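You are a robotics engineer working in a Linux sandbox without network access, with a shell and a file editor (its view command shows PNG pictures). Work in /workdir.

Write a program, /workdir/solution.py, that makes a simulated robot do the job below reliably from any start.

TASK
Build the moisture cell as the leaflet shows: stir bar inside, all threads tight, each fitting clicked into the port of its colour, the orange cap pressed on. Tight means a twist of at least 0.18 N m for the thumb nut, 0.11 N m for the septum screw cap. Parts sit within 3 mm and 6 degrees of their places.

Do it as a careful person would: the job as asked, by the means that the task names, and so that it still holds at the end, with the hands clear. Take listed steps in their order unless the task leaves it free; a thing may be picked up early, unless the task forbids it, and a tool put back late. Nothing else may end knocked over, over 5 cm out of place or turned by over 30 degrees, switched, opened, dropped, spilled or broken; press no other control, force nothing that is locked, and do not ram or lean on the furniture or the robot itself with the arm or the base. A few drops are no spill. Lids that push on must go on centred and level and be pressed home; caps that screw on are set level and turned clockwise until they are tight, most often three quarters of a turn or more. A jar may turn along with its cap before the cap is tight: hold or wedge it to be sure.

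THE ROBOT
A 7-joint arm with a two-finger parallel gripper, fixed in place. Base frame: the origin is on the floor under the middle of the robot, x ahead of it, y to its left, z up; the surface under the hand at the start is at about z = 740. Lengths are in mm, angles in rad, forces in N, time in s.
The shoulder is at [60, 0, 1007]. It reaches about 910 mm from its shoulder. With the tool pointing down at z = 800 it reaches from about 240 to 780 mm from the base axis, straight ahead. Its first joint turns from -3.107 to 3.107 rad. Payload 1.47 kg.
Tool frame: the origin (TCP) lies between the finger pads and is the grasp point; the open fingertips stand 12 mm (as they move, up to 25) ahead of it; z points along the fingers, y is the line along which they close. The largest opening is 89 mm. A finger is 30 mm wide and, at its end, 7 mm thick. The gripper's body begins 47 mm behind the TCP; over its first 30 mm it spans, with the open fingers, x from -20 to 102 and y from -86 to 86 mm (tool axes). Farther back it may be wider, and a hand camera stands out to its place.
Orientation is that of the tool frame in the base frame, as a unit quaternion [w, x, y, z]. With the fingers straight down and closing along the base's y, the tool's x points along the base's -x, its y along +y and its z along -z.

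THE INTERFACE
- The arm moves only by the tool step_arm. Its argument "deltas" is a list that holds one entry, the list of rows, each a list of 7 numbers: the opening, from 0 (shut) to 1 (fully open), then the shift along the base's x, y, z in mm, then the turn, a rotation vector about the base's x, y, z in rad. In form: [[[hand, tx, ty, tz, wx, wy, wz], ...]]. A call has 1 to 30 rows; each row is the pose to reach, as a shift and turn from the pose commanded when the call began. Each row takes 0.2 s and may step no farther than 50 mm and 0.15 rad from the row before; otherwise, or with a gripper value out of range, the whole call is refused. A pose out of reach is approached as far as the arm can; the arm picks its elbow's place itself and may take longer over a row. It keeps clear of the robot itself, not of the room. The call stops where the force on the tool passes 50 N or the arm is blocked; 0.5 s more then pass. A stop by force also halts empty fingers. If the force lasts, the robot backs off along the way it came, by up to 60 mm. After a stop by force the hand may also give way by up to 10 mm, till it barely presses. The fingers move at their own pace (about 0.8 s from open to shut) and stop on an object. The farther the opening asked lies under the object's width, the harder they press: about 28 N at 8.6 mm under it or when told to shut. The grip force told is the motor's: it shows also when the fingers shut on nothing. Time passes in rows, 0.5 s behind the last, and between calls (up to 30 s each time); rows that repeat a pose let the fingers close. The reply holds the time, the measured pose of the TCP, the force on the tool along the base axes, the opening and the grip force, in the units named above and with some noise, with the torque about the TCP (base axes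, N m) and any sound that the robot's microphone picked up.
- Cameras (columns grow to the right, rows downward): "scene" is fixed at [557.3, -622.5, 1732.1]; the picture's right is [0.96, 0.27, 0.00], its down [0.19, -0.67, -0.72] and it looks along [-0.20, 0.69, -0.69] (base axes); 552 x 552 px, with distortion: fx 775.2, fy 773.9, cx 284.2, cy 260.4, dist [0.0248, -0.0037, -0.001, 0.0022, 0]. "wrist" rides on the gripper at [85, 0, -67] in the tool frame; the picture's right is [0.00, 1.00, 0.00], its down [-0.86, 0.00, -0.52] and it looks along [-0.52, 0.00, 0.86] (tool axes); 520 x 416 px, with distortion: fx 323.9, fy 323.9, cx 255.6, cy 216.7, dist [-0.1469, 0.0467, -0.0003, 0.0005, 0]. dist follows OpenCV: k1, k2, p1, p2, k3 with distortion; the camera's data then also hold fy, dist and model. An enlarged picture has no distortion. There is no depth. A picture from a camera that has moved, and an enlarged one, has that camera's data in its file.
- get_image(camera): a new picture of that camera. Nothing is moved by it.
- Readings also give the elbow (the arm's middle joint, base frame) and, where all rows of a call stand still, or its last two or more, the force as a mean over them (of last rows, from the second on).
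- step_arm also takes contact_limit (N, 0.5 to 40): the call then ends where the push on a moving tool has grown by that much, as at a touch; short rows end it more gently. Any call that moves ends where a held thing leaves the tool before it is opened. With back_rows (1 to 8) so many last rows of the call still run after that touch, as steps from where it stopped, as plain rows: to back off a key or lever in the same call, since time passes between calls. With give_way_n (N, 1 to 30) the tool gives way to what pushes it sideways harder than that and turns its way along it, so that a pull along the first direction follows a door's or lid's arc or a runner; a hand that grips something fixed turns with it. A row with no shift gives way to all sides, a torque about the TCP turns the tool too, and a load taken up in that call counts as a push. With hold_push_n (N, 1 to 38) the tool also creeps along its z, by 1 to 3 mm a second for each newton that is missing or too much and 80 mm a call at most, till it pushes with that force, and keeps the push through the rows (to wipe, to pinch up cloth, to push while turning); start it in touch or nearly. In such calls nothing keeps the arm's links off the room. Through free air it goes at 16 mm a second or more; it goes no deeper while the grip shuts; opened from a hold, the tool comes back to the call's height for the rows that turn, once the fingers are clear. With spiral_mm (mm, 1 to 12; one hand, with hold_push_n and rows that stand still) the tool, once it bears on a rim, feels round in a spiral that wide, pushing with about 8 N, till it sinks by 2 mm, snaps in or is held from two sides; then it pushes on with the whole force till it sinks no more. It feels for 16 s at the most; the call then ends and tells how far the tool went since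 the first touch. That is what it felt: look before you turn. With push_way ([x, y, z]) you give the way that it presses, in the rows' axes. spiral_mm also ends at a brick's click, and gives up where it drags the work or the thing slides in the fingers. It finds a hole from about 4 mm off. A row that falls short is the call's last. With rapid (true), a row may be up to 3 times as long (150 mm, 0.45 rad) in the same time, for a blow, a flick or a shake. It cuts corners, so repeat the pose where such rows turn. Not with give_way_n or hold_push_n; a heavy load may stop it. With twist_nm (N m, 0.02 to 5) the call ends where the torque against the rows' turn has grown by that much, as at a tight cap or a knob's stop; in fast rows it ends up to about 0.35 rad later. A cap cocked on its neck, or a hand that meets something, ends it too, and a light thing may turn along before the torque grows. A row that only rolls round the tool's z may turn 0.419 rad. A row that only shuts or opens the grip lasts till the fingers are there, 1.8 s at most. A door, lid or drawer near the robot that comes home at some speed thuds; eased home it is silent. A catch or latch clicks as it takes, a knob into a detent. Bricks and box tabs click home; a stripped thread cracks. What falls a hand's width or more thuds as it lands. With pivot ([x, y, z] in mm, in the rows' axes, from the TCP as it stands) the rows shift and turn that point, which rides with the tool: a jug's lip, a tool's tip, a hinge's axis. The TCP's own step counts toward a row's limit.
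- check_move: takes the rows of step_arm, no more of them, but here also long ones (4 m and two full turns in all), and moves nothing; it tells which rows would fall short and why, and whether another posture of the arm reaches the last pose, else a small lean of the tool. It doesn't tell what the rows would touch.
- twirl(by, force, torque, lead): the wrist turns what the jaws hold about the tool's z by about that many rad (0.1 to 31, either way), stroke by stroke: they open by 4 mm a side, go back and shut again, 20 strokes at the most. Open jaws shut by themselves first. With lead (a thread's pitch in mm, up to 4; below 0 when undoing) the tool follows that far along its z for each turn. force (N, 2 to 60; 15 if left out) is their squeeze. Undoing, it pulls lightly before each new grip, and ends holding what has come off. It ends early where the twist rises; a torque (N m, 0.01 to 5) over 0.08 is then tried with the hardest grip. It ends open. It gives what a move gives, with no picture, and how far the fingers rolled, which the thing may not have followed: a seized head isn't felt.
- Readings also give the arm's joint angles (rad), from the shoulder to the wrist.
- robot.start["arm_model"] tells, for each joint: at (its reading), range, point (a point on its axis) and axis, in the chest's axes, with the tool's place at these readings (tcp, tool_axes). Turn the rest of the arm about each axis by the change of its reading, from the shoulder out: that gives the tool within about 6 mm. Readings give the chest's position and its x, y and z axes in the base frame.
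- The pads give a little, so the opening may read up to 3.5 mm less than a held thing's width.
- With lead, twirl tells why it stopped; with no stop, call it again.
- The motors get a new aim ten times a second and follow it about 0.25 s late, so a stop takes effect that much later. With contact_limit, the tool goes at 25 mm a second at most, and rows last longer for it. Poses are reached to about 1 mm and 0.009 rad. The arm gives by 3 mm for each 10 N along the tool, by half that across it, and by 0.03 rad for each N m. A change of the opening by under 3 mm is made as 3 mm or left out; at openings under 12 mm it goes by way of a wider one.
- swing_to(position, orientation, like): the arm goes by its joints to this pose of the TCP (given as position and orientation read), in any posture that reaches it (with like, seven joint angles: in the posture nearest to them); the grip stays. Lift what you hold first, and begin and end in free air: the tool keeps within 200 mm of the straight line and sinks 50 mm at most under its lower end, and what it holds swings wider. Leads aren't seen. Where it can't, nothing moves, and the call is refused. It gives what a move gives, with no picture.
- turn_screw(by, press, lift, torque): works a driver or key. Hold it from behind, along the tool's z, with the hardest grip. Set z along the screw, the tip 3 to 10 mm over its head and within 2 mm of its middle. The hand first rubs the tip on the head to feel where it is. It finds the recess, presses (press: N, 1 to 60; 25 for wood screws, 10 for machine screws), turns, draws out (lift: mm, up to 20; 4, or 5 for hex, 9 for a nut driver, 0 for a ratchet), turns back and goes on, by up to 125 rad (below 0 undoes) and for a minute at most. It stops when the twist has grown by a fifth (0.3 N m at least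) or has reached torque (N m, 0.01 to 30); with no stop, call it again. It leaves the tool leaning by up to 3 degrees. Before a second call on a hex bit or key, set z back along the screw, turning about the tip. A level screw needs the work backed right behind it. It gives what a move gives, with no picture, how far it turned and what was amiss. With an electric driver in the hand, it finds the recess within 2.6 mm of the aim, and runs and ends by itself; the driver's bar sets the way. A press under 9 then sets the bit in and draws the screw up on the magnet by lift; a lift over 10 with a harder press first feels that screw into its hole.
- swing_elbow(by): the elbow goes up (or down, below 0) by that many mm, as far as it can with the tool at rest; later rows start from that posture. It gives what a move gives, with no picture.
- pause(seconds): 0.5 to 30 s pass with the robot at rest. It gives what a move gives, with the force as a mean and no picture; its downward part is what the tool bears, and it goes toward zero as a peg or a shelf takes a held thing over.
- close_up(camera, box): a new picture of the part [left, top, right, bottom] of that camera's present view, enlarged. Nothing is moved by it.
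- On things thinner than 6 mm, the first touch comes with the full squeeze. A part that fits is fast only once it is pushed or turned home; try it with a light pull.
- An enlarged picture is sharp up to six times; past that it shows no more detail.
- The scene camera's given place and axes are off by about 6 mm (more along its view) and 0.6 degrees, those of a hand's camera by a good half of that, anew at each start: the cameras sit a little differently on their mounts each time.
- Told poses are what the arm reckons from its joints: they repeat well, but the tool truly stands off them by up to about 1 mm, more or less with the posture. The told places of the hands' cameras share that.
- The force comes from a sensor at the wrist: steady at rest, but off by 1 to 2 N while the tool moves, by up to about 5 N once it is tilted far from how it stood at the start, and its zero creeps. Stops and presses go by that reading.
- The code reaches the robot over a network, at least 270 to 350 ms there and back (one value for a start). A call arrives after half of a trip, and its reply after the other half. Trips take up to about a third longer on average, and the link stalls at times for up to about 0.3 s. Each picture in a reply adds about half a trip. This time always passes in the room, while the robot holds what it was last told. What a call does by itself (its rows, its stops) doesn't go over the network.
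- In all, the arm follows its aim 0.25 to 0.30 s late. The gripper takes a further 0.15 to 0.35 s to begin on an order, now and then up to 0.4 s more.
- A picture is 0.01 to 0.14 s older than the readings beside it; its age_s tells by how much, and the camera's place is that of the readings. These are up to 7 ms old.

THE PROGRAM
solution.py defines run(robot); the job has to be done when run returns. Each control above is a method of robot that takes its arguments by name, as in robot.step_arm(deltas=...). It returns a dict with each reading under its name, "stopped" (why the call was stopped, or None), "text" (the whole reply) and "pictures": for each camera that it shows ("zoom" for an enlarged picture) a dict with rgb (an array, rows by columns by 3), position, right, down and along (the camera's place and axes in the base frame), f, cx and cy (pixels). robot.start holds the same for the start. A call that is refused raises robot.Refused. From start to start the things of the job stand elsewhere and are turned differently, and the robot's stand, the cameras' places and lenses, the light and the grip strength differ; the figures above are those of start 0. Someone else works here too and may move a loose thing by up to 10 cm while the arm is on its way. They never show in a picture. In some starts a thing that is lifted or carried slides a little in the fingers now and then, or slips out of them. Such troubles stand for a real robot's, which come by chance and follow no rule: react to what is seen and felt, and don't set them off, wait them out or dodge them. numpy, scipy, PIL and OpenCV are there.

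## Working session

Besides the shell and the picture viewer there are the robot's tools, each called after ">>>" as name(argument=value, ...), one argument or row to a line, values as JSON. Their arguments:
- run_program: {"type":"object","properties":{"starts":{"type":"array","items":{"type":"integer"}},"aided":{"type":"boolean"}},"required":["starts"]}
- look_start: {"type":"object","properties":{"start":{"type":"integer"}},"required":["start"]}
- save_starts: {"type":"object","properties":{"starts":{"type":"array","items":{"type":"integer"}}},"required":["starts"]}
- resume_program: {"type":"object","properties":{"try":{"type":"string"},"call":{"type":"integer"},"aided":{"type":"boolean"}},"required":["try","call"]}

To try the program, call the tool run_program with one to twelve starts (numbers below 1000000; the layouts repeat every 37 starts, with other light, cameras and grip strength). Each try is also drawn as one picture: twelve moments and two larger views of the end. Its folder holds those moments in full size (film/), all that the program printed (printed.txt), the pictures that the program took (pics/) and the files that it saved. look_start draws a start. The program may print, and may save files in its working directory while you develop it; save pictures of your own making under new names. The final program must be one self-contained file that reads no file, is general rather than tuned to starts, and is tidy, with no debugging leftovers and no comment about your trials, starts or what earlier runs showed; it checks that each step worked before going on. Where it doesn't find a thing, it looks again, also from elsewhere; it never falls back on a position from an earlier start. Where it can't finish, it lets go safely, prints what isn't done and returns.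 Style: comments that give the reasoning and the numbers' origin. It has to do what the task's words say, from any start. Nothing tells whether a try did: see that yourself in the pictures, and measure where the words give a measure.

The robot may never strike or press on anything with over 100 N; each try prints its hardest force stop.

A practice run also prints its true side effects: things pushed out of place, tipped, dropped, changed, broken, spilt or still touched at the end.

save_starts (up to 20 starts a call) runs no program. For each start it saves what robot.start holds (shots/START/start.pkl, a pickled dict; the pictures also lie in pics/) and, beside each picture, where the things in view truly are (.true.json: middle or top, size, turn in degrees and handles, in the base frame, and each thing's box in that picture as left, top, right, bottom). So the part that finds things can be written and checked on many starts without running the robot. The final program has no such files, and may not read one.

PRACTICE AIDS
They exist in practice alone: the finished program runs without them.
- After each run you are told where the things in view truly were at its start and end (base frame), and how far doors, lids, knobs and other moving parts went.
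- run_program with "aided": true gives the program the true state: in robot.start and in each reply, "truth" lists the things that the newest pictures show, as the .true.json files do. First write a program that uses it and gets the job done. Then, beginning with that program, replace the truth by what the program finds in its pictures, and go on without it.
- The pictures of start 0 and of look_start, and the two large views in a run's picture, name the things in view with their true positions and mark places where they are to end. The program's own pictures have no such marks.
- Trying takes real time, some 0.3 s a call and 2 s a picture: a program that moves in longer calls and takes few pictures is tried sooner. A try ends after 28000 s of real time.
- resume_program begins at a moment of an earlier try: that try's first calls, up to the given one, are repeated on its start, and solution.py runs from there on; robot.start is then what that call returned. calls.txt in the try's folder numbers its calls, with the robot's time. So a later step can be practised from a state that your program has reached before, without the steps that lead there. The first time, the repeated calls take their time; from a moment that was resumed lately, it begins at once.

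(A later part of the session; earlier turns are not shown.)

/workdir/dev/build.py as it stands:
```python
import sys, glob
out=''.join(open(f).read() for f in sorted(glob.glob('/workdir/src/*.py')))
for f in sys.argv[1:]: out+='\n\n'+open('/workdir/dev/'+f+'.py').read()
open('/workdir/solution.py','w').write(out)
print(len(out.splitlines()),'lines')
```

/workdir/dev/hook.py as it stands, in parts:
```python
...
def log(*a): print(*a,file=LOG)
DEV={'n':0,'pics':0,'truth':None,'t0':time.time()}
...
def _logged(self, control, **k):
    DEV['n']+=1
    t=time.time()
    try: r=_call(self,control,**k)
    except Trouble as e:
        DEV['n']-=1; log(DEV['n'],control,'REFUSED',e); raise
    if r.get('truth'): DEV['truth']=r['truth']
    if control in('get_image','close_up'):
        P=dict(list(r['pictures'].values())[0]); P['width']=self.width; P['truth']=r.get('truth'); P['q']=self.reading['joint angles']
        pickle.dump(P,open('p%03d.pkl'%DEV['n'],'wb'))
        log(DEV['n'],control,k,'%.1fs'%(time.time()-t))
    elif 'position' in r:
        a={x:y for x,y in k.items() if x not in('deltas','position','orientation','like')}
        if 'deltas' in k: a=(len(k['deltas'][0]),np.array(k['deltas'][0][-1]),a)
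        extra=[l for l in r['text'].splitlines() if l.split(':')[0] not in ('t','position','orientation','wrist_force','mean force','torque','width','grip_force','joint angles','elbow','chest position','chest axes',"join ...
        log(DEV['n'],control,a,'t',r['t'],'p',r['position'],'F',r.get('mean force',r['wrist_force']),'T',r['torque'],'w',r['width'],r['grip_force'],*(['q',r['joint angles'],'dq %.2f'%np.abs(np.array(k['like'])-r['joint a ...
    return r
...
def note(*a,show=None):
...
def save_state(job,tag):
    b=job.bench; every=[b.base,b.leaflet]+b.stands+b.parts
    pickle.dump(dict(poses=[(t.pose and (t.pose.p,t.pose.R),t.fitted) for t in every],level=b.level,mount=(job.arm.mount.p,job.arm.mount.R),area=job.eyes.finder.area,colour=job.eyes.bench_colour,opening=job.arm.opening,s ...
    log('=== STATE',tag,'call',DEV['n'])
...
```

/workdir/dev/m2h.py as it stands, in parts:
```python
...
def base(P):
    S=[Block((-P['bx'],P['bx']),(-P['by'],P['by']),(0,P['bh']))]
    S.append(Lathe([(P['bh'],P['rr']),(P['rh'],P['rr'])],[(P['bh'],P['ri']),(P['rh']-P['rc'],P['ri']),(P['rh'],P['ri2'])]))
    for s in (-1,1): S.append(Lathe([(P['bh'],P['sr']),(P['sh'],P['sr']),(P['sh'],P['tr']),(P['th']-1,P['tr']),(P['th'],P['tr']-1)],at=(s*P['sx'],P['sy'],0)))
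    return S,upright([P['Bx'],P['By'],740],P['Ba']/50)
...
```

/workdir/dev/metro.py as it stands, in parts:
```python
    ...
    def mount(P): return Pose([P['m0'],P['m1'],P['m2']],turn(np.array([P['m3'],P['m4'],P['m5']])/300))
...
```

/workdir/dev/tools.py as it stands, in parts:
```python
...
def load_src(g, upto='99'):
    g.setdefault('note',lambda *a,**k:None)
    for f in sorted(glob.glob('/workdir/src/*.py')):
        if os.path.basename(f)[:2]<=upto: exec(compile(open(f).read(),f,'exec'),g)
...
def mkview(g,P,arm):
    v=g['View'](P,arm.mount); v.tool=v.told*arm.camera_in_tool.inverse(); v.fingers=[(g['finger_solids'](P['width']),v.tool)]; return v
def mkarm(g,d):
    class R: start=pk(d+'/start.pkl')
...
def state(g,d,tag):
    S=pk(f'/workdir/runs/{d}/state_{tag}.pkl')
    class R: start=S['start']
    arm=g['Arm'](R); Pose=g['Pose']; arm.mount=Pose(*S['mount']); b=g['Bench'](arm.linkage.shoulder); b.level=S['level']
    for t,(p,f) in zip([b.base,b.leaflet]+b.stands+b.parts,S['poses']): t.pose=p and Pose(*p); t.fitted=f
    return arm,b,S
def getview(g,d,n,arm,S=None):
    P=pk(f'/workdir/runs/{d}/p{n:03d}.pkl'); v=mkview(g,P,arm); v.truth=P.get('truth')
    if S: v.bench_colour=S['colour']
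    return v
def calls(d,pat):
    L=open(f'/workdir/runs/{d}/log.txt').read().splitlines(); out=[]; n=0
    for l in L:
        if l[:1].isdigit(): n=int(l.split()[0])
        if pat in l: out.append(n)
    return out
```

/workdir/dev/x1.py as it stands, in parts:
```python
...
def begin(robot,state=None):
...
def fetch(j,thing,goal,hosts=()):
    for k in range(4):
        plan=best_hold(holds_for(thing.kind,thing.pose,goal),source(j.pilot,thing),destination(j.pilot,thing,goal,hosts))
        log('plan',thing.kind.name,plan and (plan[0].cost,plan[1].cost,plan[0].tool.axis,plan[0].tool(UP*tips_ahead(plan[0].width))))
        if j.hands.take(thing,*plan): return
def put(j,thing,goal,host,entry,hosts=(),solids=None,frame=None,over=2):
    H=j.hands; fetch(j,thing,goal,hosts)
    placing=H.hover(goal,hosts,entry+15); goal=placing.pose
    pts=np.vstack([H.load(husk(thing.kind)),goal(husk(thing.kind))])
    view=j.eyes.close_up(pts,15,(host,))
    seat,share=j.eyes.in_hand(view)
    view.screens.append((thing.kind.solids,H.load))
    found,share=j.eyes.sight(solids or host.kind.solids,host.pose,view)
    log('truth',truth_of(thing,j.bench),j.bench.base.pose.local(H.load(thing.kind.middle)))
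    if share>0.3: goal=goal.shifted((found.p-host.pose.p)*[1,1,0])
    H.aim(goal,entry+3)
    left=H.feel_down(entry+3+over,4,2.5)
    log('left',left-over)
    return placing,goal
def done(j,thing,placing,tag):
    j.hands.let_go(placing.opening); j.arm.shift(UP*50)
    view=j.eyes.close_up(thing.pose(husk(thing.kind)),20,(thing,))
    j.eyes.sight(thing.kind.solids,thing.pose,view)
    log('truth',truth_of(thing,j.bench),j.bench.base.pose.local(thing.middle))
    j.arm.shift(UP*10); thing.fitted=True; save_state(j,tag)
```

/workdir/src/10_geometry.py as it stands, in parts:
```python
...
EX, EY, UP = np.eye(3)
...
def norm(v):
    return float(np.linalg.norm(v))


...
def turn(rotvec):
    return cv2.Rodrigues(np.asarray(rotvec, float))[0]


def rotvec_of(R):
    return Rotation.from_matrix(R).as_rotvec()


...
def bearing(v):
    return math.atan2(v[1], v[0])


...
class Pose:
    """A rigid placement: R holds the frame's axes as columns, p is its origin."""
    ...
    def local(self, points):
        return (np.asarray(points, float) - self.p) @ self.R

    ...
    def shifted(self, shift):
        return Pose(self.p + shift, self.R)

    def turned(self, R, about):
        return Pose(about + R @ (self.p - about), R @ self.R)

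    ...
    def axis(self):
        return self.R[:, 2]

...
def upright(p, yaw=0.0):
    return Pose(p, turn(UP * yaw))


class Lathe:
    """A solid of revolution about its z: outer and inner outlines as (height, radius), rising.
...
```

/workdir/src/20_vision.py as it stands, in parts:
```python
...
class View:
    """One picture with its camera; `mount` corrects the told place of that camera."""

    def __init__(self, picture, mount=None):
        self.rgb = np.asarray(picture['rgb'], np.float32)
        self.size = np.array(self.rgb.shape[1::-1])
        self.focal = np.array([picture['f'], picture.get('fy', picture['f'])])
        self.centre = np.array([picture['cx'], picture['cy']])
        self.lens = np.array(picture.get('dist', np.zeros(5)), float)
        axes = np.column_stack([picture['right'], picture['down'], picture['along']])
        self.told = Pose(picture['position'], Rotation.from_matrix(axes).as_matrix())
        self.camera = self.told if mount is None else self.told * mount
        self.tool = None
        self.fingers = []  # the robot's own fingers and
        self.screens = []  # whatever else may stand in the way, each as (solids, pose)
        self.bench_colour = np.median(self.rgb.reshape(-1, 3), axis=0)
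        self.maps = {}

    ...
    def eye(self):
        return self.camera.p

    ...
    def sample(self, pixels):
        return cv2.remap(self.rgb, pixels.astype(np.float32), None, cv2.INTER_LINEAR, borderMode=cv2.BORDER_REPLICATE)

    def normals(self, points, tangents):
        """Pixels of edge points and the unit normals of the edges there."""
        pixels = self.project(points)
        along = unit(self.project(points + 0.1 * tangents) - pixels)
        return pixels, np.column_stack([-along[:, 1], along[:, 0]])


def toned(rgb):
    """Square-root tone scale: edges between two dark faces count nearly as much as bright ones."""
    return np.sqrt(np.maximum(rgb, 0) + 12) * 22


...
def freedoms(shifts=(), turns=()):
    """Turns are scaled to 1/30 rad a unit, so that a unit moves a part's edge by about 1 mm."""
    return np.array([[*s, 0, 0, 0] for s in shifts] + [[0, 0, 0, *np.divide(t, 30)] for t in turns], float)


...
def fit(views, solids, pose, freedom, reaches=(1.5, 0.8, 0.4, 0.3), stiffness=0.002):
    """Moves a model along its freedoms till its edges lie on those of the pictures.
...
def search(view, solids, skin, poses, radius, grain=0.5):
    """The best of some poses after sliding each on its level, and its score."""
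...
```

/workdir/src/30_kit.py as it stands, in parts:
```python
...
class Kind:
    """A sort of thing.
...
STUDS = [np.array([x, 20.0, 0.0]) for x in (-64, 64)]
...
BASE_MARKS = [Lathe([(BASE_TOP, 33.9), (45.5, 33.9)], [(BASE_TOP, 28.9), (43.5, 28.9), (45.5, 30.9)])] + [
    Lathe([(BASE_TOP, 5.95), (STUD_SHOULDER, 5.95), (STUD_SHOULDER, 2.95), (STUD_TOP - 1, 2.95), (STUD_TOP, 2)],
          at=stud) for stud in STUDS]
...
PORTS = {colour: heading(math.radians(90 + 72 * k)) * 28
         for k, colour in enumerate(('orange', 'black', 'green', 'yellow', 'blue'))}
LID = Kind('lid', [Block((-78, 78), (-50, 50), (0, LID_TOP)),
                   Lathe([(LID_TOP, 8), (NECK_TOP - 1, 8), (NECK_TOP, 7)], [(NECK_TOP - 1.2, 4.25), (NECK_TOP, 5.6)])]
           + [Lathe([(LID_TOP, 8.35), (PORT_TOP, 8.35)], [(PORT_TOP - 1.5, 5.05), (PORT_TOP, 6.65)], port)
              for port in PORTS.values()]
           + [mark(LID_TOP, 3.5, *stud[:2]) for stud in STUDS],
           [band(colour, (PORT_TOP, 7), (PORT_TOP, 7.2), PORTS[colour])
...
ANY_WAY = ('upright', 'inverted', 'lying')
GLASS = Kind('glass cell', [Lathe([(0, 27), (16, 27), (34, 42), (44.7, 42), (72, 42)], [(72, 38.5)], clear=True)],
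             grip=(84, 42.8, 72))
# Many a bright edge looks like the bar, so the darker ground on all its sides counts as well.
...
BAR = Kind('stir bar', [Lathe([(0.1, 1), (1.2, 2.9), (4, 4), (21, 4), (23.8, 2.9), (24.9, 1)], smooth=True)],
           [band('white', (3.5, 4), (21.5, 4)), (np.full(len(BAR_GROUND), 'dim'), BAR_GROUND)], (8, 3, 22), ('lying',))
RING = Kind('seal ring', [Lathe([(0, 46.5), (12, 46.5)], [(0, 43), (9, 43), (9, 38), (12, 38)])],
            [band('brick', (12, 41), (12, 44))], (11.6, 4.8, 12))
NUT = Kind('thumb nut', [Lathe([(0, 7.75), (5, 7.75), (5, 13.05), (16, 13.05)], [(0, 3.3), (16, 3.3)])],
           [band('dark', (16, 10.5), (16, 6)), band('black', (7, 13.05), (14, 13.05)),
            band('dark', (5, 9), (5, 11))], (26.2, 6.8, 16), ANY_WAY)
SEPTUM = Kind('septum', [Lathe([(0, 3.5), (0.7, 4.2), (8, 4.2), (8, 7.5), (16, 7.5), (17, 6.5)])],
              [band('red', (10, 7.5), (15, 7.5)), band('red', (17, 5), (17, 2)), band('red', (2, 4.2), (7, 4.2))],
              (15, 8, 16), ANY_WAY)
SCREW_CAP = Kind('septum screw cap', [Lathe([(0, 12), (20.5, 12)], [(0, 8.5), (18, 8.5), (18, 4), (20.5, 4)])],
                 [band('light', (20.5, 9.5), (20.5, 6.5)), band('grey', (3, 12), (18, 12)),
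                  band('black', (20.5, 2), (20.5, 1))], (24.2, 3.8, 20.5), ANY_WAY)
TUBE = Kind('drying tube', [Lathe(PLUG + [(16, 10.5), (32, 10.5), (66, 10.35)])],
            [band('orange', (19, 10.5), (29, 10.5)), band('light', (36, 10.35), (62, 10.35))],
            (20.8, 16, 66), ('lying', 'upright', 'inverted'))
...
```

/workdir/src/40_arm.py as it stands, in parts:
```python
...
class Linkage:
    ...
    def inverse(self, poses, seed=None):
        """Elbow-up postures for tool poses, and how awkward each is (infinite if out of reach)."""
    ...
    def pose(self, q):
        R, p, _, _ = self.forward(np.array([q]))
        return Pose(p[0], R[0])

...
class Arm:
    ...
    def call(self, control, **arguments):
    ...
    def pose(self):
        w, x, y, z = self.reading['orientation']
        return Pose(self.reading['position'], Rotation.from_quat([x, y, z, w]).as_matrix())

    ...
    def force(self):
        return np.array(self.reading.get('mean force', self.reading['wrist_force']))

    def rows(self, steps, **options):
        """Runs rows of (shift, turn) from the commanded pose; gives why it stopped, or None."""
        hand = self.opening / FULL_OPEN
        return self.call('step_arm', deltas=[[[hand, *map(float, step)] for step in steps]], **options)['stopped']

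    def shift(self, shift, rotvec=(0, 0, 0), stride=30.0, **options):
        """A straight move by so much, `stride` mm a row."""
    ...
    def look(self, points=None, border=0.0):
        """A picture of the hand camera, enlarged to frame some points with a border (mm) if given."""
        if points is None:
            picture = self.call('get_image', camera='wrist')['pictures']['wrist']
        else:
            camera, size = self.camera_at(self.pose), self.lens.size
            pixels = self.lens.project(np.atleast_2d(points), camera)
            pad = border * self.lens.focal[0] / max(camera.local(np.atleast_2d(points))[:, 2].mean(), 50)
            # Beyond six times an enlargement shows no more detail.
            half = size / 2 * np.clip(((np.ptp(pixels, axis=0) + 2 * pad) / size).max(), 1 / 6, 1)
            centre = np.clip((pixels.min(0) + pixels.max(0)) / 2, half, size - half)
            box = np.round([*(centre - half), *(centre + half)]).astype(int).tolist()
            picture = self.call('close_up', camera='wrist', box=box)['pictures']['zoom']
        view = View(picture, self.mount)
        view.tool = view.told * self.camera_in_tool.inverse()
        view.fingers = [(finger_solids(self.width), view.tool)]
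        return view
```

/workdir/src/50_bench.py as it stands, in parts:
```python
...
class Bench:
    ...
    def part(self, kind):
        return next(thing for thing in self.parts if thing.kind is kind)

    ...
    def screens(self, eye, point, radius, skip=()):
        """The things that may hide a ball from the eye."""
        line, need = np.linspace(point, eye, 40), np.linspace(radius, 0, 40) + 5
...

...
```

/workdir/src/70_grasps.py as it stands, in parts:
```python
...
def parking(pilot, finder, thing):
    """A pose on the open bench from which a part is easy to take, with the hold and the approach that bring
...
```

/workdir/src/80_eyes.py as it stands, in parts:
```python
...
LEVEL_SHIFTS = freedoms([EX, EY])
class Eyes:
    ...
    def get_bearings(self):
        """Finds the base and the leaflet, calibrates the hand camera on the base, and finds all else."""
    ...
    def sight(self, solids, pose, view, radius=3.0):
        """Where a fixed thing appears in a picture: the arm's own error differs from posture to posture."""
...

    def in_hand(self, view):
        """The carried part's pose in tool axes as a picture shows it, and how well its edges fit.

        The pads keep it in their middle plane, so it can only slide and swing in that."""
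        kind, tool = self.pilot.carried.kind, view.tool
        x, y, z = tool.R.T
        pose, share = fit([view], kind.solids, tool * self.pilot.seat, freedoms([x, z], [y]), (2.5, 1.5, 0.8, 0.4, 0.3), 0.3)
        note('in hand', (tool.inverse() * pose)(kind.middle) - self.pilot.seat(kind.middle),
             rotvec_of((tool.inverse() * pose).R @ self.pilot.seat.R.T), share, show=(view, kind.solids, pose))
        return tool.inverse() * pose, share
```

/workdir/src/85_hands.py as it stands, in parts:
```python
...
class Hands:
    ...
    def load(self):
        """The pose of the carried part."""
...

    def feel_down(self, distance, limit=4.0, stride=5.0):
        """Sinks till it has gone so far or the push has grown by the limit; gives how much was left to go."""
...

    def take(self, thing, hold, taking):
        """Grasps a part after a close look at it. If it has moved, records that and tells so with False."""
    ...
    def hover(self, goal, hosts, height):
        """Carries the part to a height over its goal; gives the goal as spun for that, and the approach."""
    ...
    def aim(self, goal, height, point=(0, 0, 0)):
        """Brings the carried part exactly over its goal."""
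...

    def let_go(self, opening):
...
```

```bash
cd /workdir/dev && cat > t10.py <<'E'
from tools import *
load_src(globals())
import re
for d in ('010_start0','010_start10','010_start4','010_start9'):
    arm,b,S=state(globals(),d,'0')
    L=open(f'/workdir/runs/{d}/log.txt').read().splitlines(); A=[];Y=[];rows=[]
    print(d,'mount',arm.mount.p,rotvec_of(arm.mount.R)*57.3,'cam',arm.camera_in_tool.p, 'base',b.base.pose.p)
    for m in sorted(calls(d,'close_up')+calls(d,'get_image')):
        v=getview(globals(),d,m,arm,S)
        l=[x for x in L if x.startswith(f'{m-1} ')][0]; p=np.array(eval(re.search(r' p (\[.*?\])',l).group(1)))
        A.append(np.hstack([v.tool.R,np.eye(3)])); Y.append(v.told.p-p); rows.append((m,l.split()[1],round(v.tool.yaw,2),round(v.tool.axis[2],2),(v.told.p-p)@v.tool.R))
    A=np.vstack(A);Y=np.concatenate(Y); x=np.linalg.lstsq(A,Y,rcond=None)[0]; print(x,np.std(A@x-Y))
    if d=='010_start10':
        for r in rows: print(*r)
E
python t10.py; python - <<'E'
import json
print(open('/workdir/shots/10/pics/000_wrist.json').read())
E
ls ../runs/010_start10/pics | head -20
```

```text
010_start0 mount [ -3.    -2.01 -11.64] [ 0.12  0.4  -0.24] cam [ 85.83   0.37 -67.16] base [372.28 373.27 740.59]
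[ 85.11  -0.02 -66.94  -0.59   0.23   0.18] 0.21781869677845422
010_start10 mount [-1.15 -0.64 -0.28] [-0.32  0.18  0.06] cam [ 87.7   -0.03 -69.8 ] base [478.28 267.38 741.1 ]
[ 86.67  -0.13 -69.4   -1.03   0.24   0.57] 0.2161154481699477
3 swing_to 0.78 -0.86 [ 86.14  -1.01 -70.22]
6 swing_to 0.78 -0.94 [ 86.5   -0.82 -70.11]
9 swing_to 0.78 -0.86 [ 86.62  -1.09 -69.98]
12 swing_to 0.78 -0.86 [ 86.59  -0.83 -70.78]
15 swing_to -1.83 -0.99 [ 86.8    0.65 -69.95]
17 swing_to -0.83 -0.7 [ 86.27   0.75 -70.37]
20 swing_to 0.57 -1.0 [ 86.11  -0.7  -70.11]
23 swing_to 1.97 -0.7 [ 87.65  -1.4  -69.2 ]
25 swing_to 2.97 -0.99 [ 87.91   0.2  -69.64]
31 swing_to -1.3 -1.0 [ 86.05   0.58 -69.75]
34 swing_to -1.05 -1.0 [ 85.87   0.78 -69.9 ]
43 step_arm -1.04 -1.0 [ 85.97   0.43 -70.2 ]
49 step_arm -0.52 -1.0 [ 85.44   0.27 -69.87]
56 step_arm -0.52 -1.0 [ 85.91   0.08 -70.18]
63 swing_to -0.05 -1.0 [ 85.75  -0.3  -69.85]
68 step_arm -0.04 -1.0 [ 85.36  -0.32 -70.03]
73 step_arm -0.78 -1.0 [ 85.9    0.23 -70.11]
80 step_arm -0.79 -1.0 [ 85.56   0.23 -70.68]
87 swing_to -0.77 -1.0 [ 85.28   0.66 -70.07]
91 step_arm -0.76 -1.0 [ 85.87   0.37 -69.78]
96 step_arm -1.05 -1.0 [ 85.61   0.95 -69.45]
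103 step_arm -1.04 -1.0 [ 85.94   0.49 -69.75]
108 swing_to -0.88 -1.0 [ 86.15   0.42 -69.99]
112 step_arm -0.87 -1.0 [ 86.     0.43 -70.07]
117 step_arm -0.78 -1.0 [ 85.69   0.31 -69.77]
126 step_arm -0.79 -1.0 [ 85.97   0.53 -69.99]
010_start4 mount [ 1.62  0.06 -1.47] [0.09 0.19 0.41] cam [ 87.3    0.94 -69.55] base [480.12 338.76 740.55]
[ 86.71  -0.06 -69.81  -0.29   0.82   0.06] 0.3217469878864597
010_start9 mount [2.23 0.98 2.08] [-0.59  0.09  0.28] cam [ 86.4   -0.41 -69.6 ] base [479.83 408.54 740.65]
[ 86.96   0.04 -69.91   0.42   0.05  -0.26] 0.3001695287200174
{"position": [107.6, 451.8, 1123.3], "right": [-0.0007, 1.0, 0.0003], "down": [0.8568, 0.0004, 0.5156], "along": [0.5156, 0.0007, -0.8568], "f": 323.9, "cx": 255.6, "cy": 216.7, "fy": 323.9, "dist": [-0.1469, 0.0467, -0.0003, 0.0005, 0], "model": "radial", "age_s": 0.019}
000_scene.json
000_scene.png
000_wrist.json
000_wrist.png
004_wrist.json
004_wrist.png
007_wrist.json
007_wrist.png
011_wrist.json
011_wrist.png
015_wrist.json
015_wrist.png
019_zoom.json
019_zoom.png
021_zoom.json
021_zoom.png
025_zoom.json
025_zoom.png
029_zoom.json
029_zoom.png
```

```bash
cd /workdir && python - <<'E'
s=open('src/40_arm.py').read()
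s=s.replace('''        view = View(picture, self.mount)
        view.tool = view.told * self.camera_in_tool.inverse()
''','''        # The camera's told place and the tool's differ by a millimetre or so; all is reckoned from the tool's.
        view = View(picture)
        view.tool = Pose(self.pose.p, view.told.R @ self.camera_in_tool.R.T)
        view.told = view.tool * self.camera_in_tool
        view.camera = view.told * self.mount
''')
open('src/40_arm.py','w').write(s)
s=open('src/20_vision.py').read()
s=s.replace('''    """One picture with its camera; `mount` corrects the told place of that camera."""

    def __init__(self, picture, mount=None):''','''    """One picture with its camera, as told and as corrected."""

    def __init__(self, picture):''').replace("self.camera = self.told if mount is None else self.told * mount","self.camera = self.told")
open('src/20_vision.py','w').write(s)
s=open('dev/hook.py').read()
s=s.replace("P['q']=self.reading['joint angles']","P['q']=self.reading['joint angles']; P['tcp']=self.reading['position']").replace("log(DEV['n'],control,k,'%.1fs'%(time.time()-t))","log(DEV['n'],control,r.get('position'))")
open('dev/hook.py','w').write(s)
s=open('dev/tools.py').read()
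s=s.replace("v=g['View'](P,arm.mount); v.tool=v.told*arm.camera_in_tool.inverse(); v.fingers","v=g['View'](P); v.tool=v.told*arm.camera_in_tool.inverse()\n    if 'tcp' in P: v.tool.p=np.array(P['tcp']); v.told=v.tool*arm.camera_in_tool\n    v.camera=v.told*arm.mount; v.fingers")
open('dev/tools.py','w').write(s)
E
cd dev; cat > t11.py <<'E'
from tools import *
load_src(globals())
G=[Lathe([(0,27),(16,27),(34,42),(72,42)],[(0,20),(72,38.5)][1:])]
G=[Lathe([(34,42),(72,42)],[(34,38.5),(72,38.5)])]
V=[]
for d in ('010_start0','010_start4','010_start9','010_start10'):
    arm,b,S=state(globals(),d,'0')
    for k,pose in ((calls(d,'inspect glass')[-1],None),(calls(d,'sight')[1],b.base.pose*upright([0,0,34.5]))):
        v=getview(globals(),d,k,arm,S)
        if pose is None: pose=upright([*[t for t in v.truth if t['name']=='glass cell'][0]['centre'][:2],b.level])
        p,sc=search(v,G,None,[pose],4,0.3); p,s=fit([v],G,p,LEVEL_SHIFTS); print(d,k,p.p-pose.p,round(s,2),round(sc,2)); V.append((v,p))
def strength(v,p,h,r,near):
    az=bearing(p.local(v.eye))+(0 if near else math.pi); a=az+np.linspace(-0.9,0.9,40)
    P=np.column_stack([r*np.cos(a),r*np.sin(a),np.full(40,h)]); T=np.column_stack([-np.sin(a),np.cos(a),0*a])
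    px,n=v.normals(p(P),T); f=lambda s:toned(v.sample((px+s*n)[None])[0])
    return np.median(np.abs(f(0.8)-f(-0.8)).mean(1))
for name,near,rs,hs in (('outer',1,[42],np.arange(28,50,0.3)),('inner',0,[38.5],np.arange(25,50,0.3)),('inner23',0,[23.5],np.arange(-2,24,0.3))):
    for r in rs:
        m=np.array([np.mean([strength(v,p,h,r,near) for v,p in V]) for h in hs])
        print(name,r,[(round(hs[k],1),round(m[k],1)) for k in range(1,len(m)-1) if m[k]>m[k-1] and m[k]>=m[k+1] and m[k]>3])
for near in (0,1):
    rs=np.arange(36,44,0.15); m=np.array([np.mean([strength(v,p,72,r,near) for v,p in V]) for r in rs]); print('rim',near,[(round(rs[k],1),round(m[k],1)) for k in range(1,len(m)-1) if m[k]>m[k-1] and m[k]>=m[k+1] and m[k]>3])
E
python t11.py | sed 's/np.float[0-9]*//g'
```

```text
010_start0 29 [-1.06  0.02  0.  ] 0.68 0.44
010_start0 45 [ 0.31 -0.64  0.  ] 0.63 0.43
010_start4 29 [1.1  1.09 0.  ] 0.67 0.48
010_start4 45 [-0.54  1.12  0.  ] 0.61 0.47
010_start9 31 [ 0.48 -0.38  0.  ] 0.69 0.46
010_start9 51 [0.88 0.01 0.  ] 0.67 0.51
010_start10 34 [-1.09  0.32  0.  ] 0.7 0.51
010_start10 56 [0.17 0.59 0.  ] 0.69 0.51
outer 42 [((34.3), (25.1)), ((49.6), (28.8))]
inner 38.5 [((34.0), (14.8)), ((39.1), (5.3))]
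inner23 23.5 [((4.3), (5.2)), ((6.1), (23.6)), ((10.3), (5.5)), ((17.8), (18.7)), ((22.9), (4.4))]
rim 0 [((38.7), (28.9)), ((41.4), (21.8))]
rim 1 [((38.4), (7.2)), ((40.9), (7.1)), ((42.3), (13.1))]
```

```bash
cd /workdir && python - <<'E'
s=open('src/30_kit.py').read()
s=s.replace('''GLASS = Kind('glass cell', [Lathe([(0, 27), (16, 27), (34, 42), (44.7, 42), (72, 42)], [(72, 38.5)], clear=True)],
             grip=(84, 42.8, 72))''','''# What shows through the glass is bent, so it counts as opaque; the rim at 49.7 is its blue line.
GLASS = Kind('glass cell', [Lathe([(0, 27), (16, 27), (34.2, 42), (49.7, 42), (72, 42)],
                                  [(6, 23.5), (17.8, 23.5), (34, 38.5), (72, 38.5)])], grip=(84, 42.8, 72))''')
open('src/30_kit.py','w').write(s)
s=open('src/80_eyes.py').read()
a=s.index('    def in_hand(')
s=s[:a]+'''    def in_hand(self, view):
        """The carried part's pose in tool axes as a picture shows it, and how well its edges fit.

        The pads keep it in their middle plane, so it can slide and swing in that but hardly otherwise."""
        kind, tool = self.pilot.carried.kind, view.tool
        x, y, z = tool.R.T
        pose, moves = tool * self.pilot.seat, freedoms([x, y, z], [x, y, z])
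        firm = 0.3 if kind in (LID, RING) else 20
        fits = []
        for slide, swing in itertools.product((0, 3, 7), (0, 0.1, -0.1)):
            guess = pose.turned(turn(y * swing), tool(UP * 15)).shifted(-UP * slide)
            found, share = fit([view], kind.solids, guess, moves, (2, 1.2, 0.7, 0.4, 0.3), (0.3, 1, 0.3, firm, 0.3, firm))
            fits.append((share - 0.008 * slide - 0.2 * abs(swing), found))
        share, pose = max(fits, key=lambda pair: pair[0])
        note('in hand', (tool.inverse() * pose)(kind.middle) - self.pilot.seat(kind.middle),
             rotvec_of((tool.inverse() * pose).R @ self.pilot.seat.R.T), share, show=(view, kind.solids, pose))
        return tool.inverse() * pose, share
'''
open('src/80_eyes.py','w').write(s)
s=open('dev/x1.py').read()
s=s.replace("    if share>0.3: goal=","    if share>0.45 and thing.kind is not LID and norm(found.p-host.pose.p)<2.5: goal=")
s=s.replace("    view.screens.append((thing.kind.solids,H.load))","    if thing.kind in (LID,RING) and share>0.5: j.pilot.seat=seat\n    view.screens.append((thing.kind.solids,H.load))")
s=s.replace("    j.eyes.sight(thing.kind.solids,thing.pose,view)\n","    found,share=j.eyes.sight(thing.kind.solids,thing.pose,view)\n    if thing.kind in (GLASS,LID) and share>0.5: thing.pose=Pose([*found.p[:2],j.bench.base.pose.p[2]-0.5+(35 if thing.kind is GLASS else 110)],j.bench.base.pose.R)\n")
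s=s.replace("def done(j,thing,placing,tag):\n    j.hands.let_go(placing.opening); j.arm.shift(UP*50)","def done(j,thing,placing,tag):\n    if j.pilot.carried: j.hands.let_go(placing.opening)\n    j.arm.shift(UP*50)")
s=s.replace("        if j.hands.take(thing,*plan): return","""        if plan is None:
            pose,hold,taking=parking(j.pilot,j.eyes.finder,thing)
            if j.hands.take(thing,hold,taking):
                pl=j.hands.hover(pose,(),25); j.hands.aim(pl.pose,8); log('park left',j.hands.feel_down(11,4,2.5)); j.hands.let_go(pl.opening); j.arm.shift(UP*30)
        elif j.hands.take(thing,*plan): return""")
s+='''
def probe(j,goal,most=38,step=1.0,n=30):
    out=[]; F0=j.arm.force[2]; j.arm.heard=''
    for k in range(n):
        st=j.arm.shift(-UP*step)
        h=j.hands.load.p[2]-goal.p[2] if j.pilot.carried else j.arm.pose(UP*25)[2]-goal.p[2]
        out.append('%.1f:%.0f'%(h,j.arm.force[2]-F0)+('*' if j.arm.heard else '')); j.arm.heard=''
        if st or j.arm.force[2]-F0>most or h<-14: break
    log('probe',*out)
    j.arm.shift(UP*0.3*(j.arm.force[2]-F0))
'''
open('dev/x1.py','w').write(s)
E
cat > dev/x2.py <<'E'
def run(robot):
    j=begin(robot); j.eyes.get_bearings(); j.arm.shift(UP*1); save_state(j,'0')
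    b=j.bench; B=b.base.pose.shifted(-0.5*UP)
    g=b.part(GLASS); pl,goal=put(j,g,B*upright([0,0,35]),b.base,10.5,solids=BASE_MARKS); done(j,g,pl,'glass')
    t=b.part(BAR); pl,goal=put(j,t,B*Pose([-12.5,0,35+4+22],turn(EY*math.pi/2)),g,50,(g,),over=0); done(j,t,pl,'bar')
    t.pose=t.pose.shifted(-UP*19)
    t=b.part(RING); pl,goal=put(j,t,upright(g.pose.p+UP*63),g,9,(g,)); done(j,t,pl,'ring')
    lid=b.part(LID); pl,goal=put(j,lid,B*upright([0,0,110]),b.base,19.2,solids=BASE_MARKS); done(j,lid,pl,'lid')
    L=lid.pose
    for k,t in enumerate(x for x in b.parts if x.kind is NUT):
        pl,goal=put(j,t,B*upright(STUDS[k]+UP*120),b.base,9.2,(b.base,),solids=BASE_MARKS)
        for n in range(3):
            r=j.arm.call('twirl',by=20,force=15,torque=0.25,lead=1.0); log('TEXT',r['text'].splitlines()[-3:],r['stopped'],'h',j.hands.load.p[2]-goal.p[2])
            if r['stopped']: break
        j.arm.opening=j.arm.width+0.3; t.pose=goal; j.pilot.carried=None
        done(j,t,pl,'nut%d'%k)
    t=b.part(SEPTUM); pl,goal=put(j,t,L*upright([0,0,20]),lid,8); probe(j,goal,25); done(j,t,pl,'septum')
    t=b.part(SCREW_CAP); pl,goal=put(j,t,L*upright([0,0,19]),lid,18,(b.part(SEPTUM),))
    for n in range(3):
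        r=j.arm.call('twirl',by=12,force=15,torque=0.16,lead=1.5); log('TEXT',r['text'].splitlines()[-3:],r['stopped'],'h',j.hands.load.p[2]-goal.p[2])
        if r['stopped']: break
    j.arm.opening=j.arm.width+0.3; t.pose=goal; j.pilot.carried=None
    done(j,t,pl,'screw')
    t=b.part(TUBE); pl,goal=put(j,t,L*upright(PORTS['orange']+2*UP),lid,16); probe(j,goal,30); done(j,t,pl,'tube')
E
python dev/build.py hook x1 x2; cat > dev/lg.sh <<'E'
#!/bin/bash
# lg.sh folder from-pattern to-pattern
sed -n "/$2/,/$3/p" /workdir/runs/$1/log.txt | sed 's/ q \[[^]]*\]//; s/ [0-9.]*s$//; s/step_arm //; s/array//g; s/np.float64//g; s/  */ /g; s/, -\?0\. *,/,0,/g; s/, -\?0\. *,/,0,/g; s/the force on the tool changed by as much as was asked/LIMIT/; s/contact_limit/cl/'
E
chmod +x dev/lg.sh
```

```text
1779 lines
```

>>> run_program(
  starts=[0,10],
  aided=true,
)

```text
start 0: the program ran to its end; ended at 840 s after 284 calls; force stops 0; side effects: none; picture: runs/011_start0/film.png
truly, at the start (base frame, mm): glass cell middle [275.0, 526.0, 776.0], turned 127.0 degrees; cell stir bar middle [179.0, 551.0, 744.0], turned -128.0 degrees; seal ring middle [132.0, 706.0, 746.0], turned -159.0 degrees; cell lid middle [218.0, 284.0, 754.0], turned -63.0 degrees; septum middle [116.0, 377.0, 748.0], turned -105.0 degrees; sieve cartridge middle [505.0, 352.0, 769.0], turned -48.0 degrees; thumb nut middle [340.0, 176.0, 748.0], turned 20.0 degrees; thumb nut middle [244.0, 425.0, 748.0], turned -157.0 degrees; septum screw cap middle [36.0, 594.0, 750.0], turned 139.0 degrees; platinum electrode middle [589.0, 323.0, 798.0], turned -58.0 degrees; dosing tip middle [642.0, 238.0, 795.0], turned -58.0 degrees; drain tube middle [615.0, 280.0, 795.0],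 turned -58.0 degrees; port stopper middle [358.0, 251.0, 748.0], turned -73.0 degrees; drying tube middle [493.0, -2.0, 750.0], turned 42.0 degrees; drying tube cap middle [419.0, 204.0, 753.0], turned 132.0 degrees; septum stand middle [129.0, 497.0, 747.0], turned -45.0 degrees
truly, at the end (base frame, mm): glass cell middle [374.0, 373.0, 811.0], turned 125.0 degrees; cell lid middle [373.0, 374.0, 864.0], turned -45.0 degrees; thumb nut middle [342.0, 433.0, 868.0], turned 54.0 degrees; septum screw cap middle [373.0, 374.0, 880.0], turned 110.0 degrees; dosing tip middle [642.0, 238.0, 795.0], turned -58.0 degrees; drain tube middle [615.0, 280.0, 795.0], turned -58.0 degrees; port stopper middle [358.0, 251.0, 748.0], turned -73.0 degrees; drying tube middle [393.0, 394.0, 885.0], turned -46.0 degrees; drying tube cap middle [419.0, 204.0, 753.0], turned 132.0 degrees; moisture cell leaflet middle [523.0, 618.0, 873.0], turned -49.0 degrees; electrode holder stand middle [615.0, 280.0, 772.0], turned -58.0 degrees; sieve stand middle [384.0, 115.0, 753.0], turned -45.0 degrees; stopper stand middle [515.0, 133.0, 754.0], turned -45.0 degrees; septum stand middle [129.0, 497.0, 747.0], turned -45.0 degrees

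start 10: the program ran to its end; ended at 808 s after 283 calls; force stops 0; side effects: none; picture: runs/011_start10/film.png
truly, at the start (base frame, mm): glass cell middle [400.0, 443.0, 776.0], turned 44.0 degrees; cell stir bar middle [107.0, 481.0, 744.0], turned 88.0 degrees; seal ring middle [337.0, 583.0, 746.0], turned -37.0 degrees; cell lid middle [379.0, 179.0, 754.0], turned -50.0 degrees; septum middle [341.0, 374.0, 748.0], turned 150.0 degrees; sieve cartridge middle [739.0, -95.0, 769.0], turned -118.0 degrees; thumb nut middle [148.0, 353.0, 748.0], turned -100.0 degrees; thumb nut middle [209.0, 317.0, 748.0], turned 111.0 degrees; septum screw cap middle [10.0, 457.0, 750.0], turned -172.0 degrees; platinum electrode middle [686.0, 109.0, 798.0], turned -53.0 degrees; dosing tip middle [747.0, 29.0, 795.0], turned -53.0 degrees; drain tube middle [717.0, 69.0, 795.0], turned -53.0 degrees; port stopper middle [637.0, -71.0, 748.0], turned -16.0 degrees; drying tube middle [656.0, 242.0, 750.0], turned 78.0 degrees; drying tube cap middle [589.0, 190.0, 753.0], turned -122.0 degrees; septum stand middle [235.0, 391.0, 747.0], turned -45.0 degrees
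truly, at the end (base frame, mm): glass cell middle [479.0, 268.0, 811.0], turned -96.0 degrees; seal ring middle [479.0, 268.0, 844.0], turned -43.0 degrees; cell lid middle [480.0, 268.0, 864.0], turned -45.0 degrees; sieve cartridge middle [739.0, -95.0, 769.0], turned -118.0 degrees; thumb nut middle [448.0, 327.0, 868.0], turned 16.0 degrees; thumb nut middle [539.0, 236.0, 868.0], turned -95.0 degrees; septum screw cap middle [480.0, 268.0, 880.0], turned -9.0 degrees; platinum electrode middle [686.0, 109.0, 798.0], turned -53.0 degrees; dosing tip middle [747.0, 29.0, 795.0], turned -53.0 degrees; drain tube middle [717.0, 69.0, 795.0], turned -53.0 degrees; port stopper middle [637.0, -71.0, 748.0], turned -16.0 degrees; drying tube middle [500.0, 287.0, 885.0], turned -45.0 degrees; drying tube cap middle [589.0, 190.0, 753.0], turned -122.0 degrees; moisture cell leaflet middle [673.0, 510.0, 873.0], turned -48.0 degrees; sieve stand middle [490.0, 9.0, 753.0], turned -45.0 degrees; stopper stand middle [621.0, 27.0, 754.0], turned -45.0 degrees
```

```bash
cd /workdir; ls; ls src dev; wc -l src/* dev/*.py; ls runs | tail -8
```

```text
dev
pics
runs
shots
solution.py
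src
start0
v
dev:
P0.pkl
P1.pkl
P2.pkl
P3.pkl
bases.pkl
build.py
c1.py
c2.py
cal.pkl
e1.py
e2.py
e3.py
hook.py
k1.py
lay.py
lay2.py
lg.sh
m1.py
m2.py
m2h.py
m3.py
m4.py
m5.py
m6.py
metro.py
mont.py
ov.py
rect.py
t1.py
t10.py
t11.py
t2.py
t3.py
t4.py
t5.py
t6.py
t7.py
t8.py
t9.py
tools.py
x1.py
x2.py
x_lib.py

src:
10_geometry.py
20_vision.py
30_kit.py
40_arm.py
50_bench.py
60_finding.py
70_grasps.py
80_eyes.py
85_hands.py
   212 src/10_geometry.py
   283 src/20_vision.py
   133 src/30_kit.py
   244 src/40_arm.py
   150 src/50_bench.py
   157 src/60_finding.py
   221 src/70_grasps.py
   155 src/80_eyes.py
    86 src/85_hands.py
     5 dev/build.py
    27 dev/c1.py
    17 dev/c2.py
    24 dev/e1.py
    22 dev/e2.py
    34 dev/e3.py
    55 dev/hook.py
    12 dev/k1.py
    10 dev/lay.py
    32 dev/lay2.py
    20 dev/m1.py
    32 dev/m2.py
    20 dev/m2h.py
    30 dev/m3.py
    16 dev/m4.py
    19 dev/m5.py
    38 dev/m6.py
    36 dev/metro.py
    14 dev/mont.py
    14 dev/ov.py
    22 dev/rect.py
    10 dev/t1.py
    14 dev/t10.py
    22 dev/t11.py
     6 dev/t2.py
    39 dev/t3.py
     8 dev/t4.py
    15 dev/t5.py
    23 dev/t6.py
    14 dev/t7.py
    38 dev/t8.py
     8 dev/t9.py
    54 dev/tools.py
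    53 dev/x1.py
    24 dev/x2.py
    61 dev/x_lib.py
  2529 total
009_start8
009_start9
010_start0
010_start10
010_start4
010_start9
011_start0
011_start10
```

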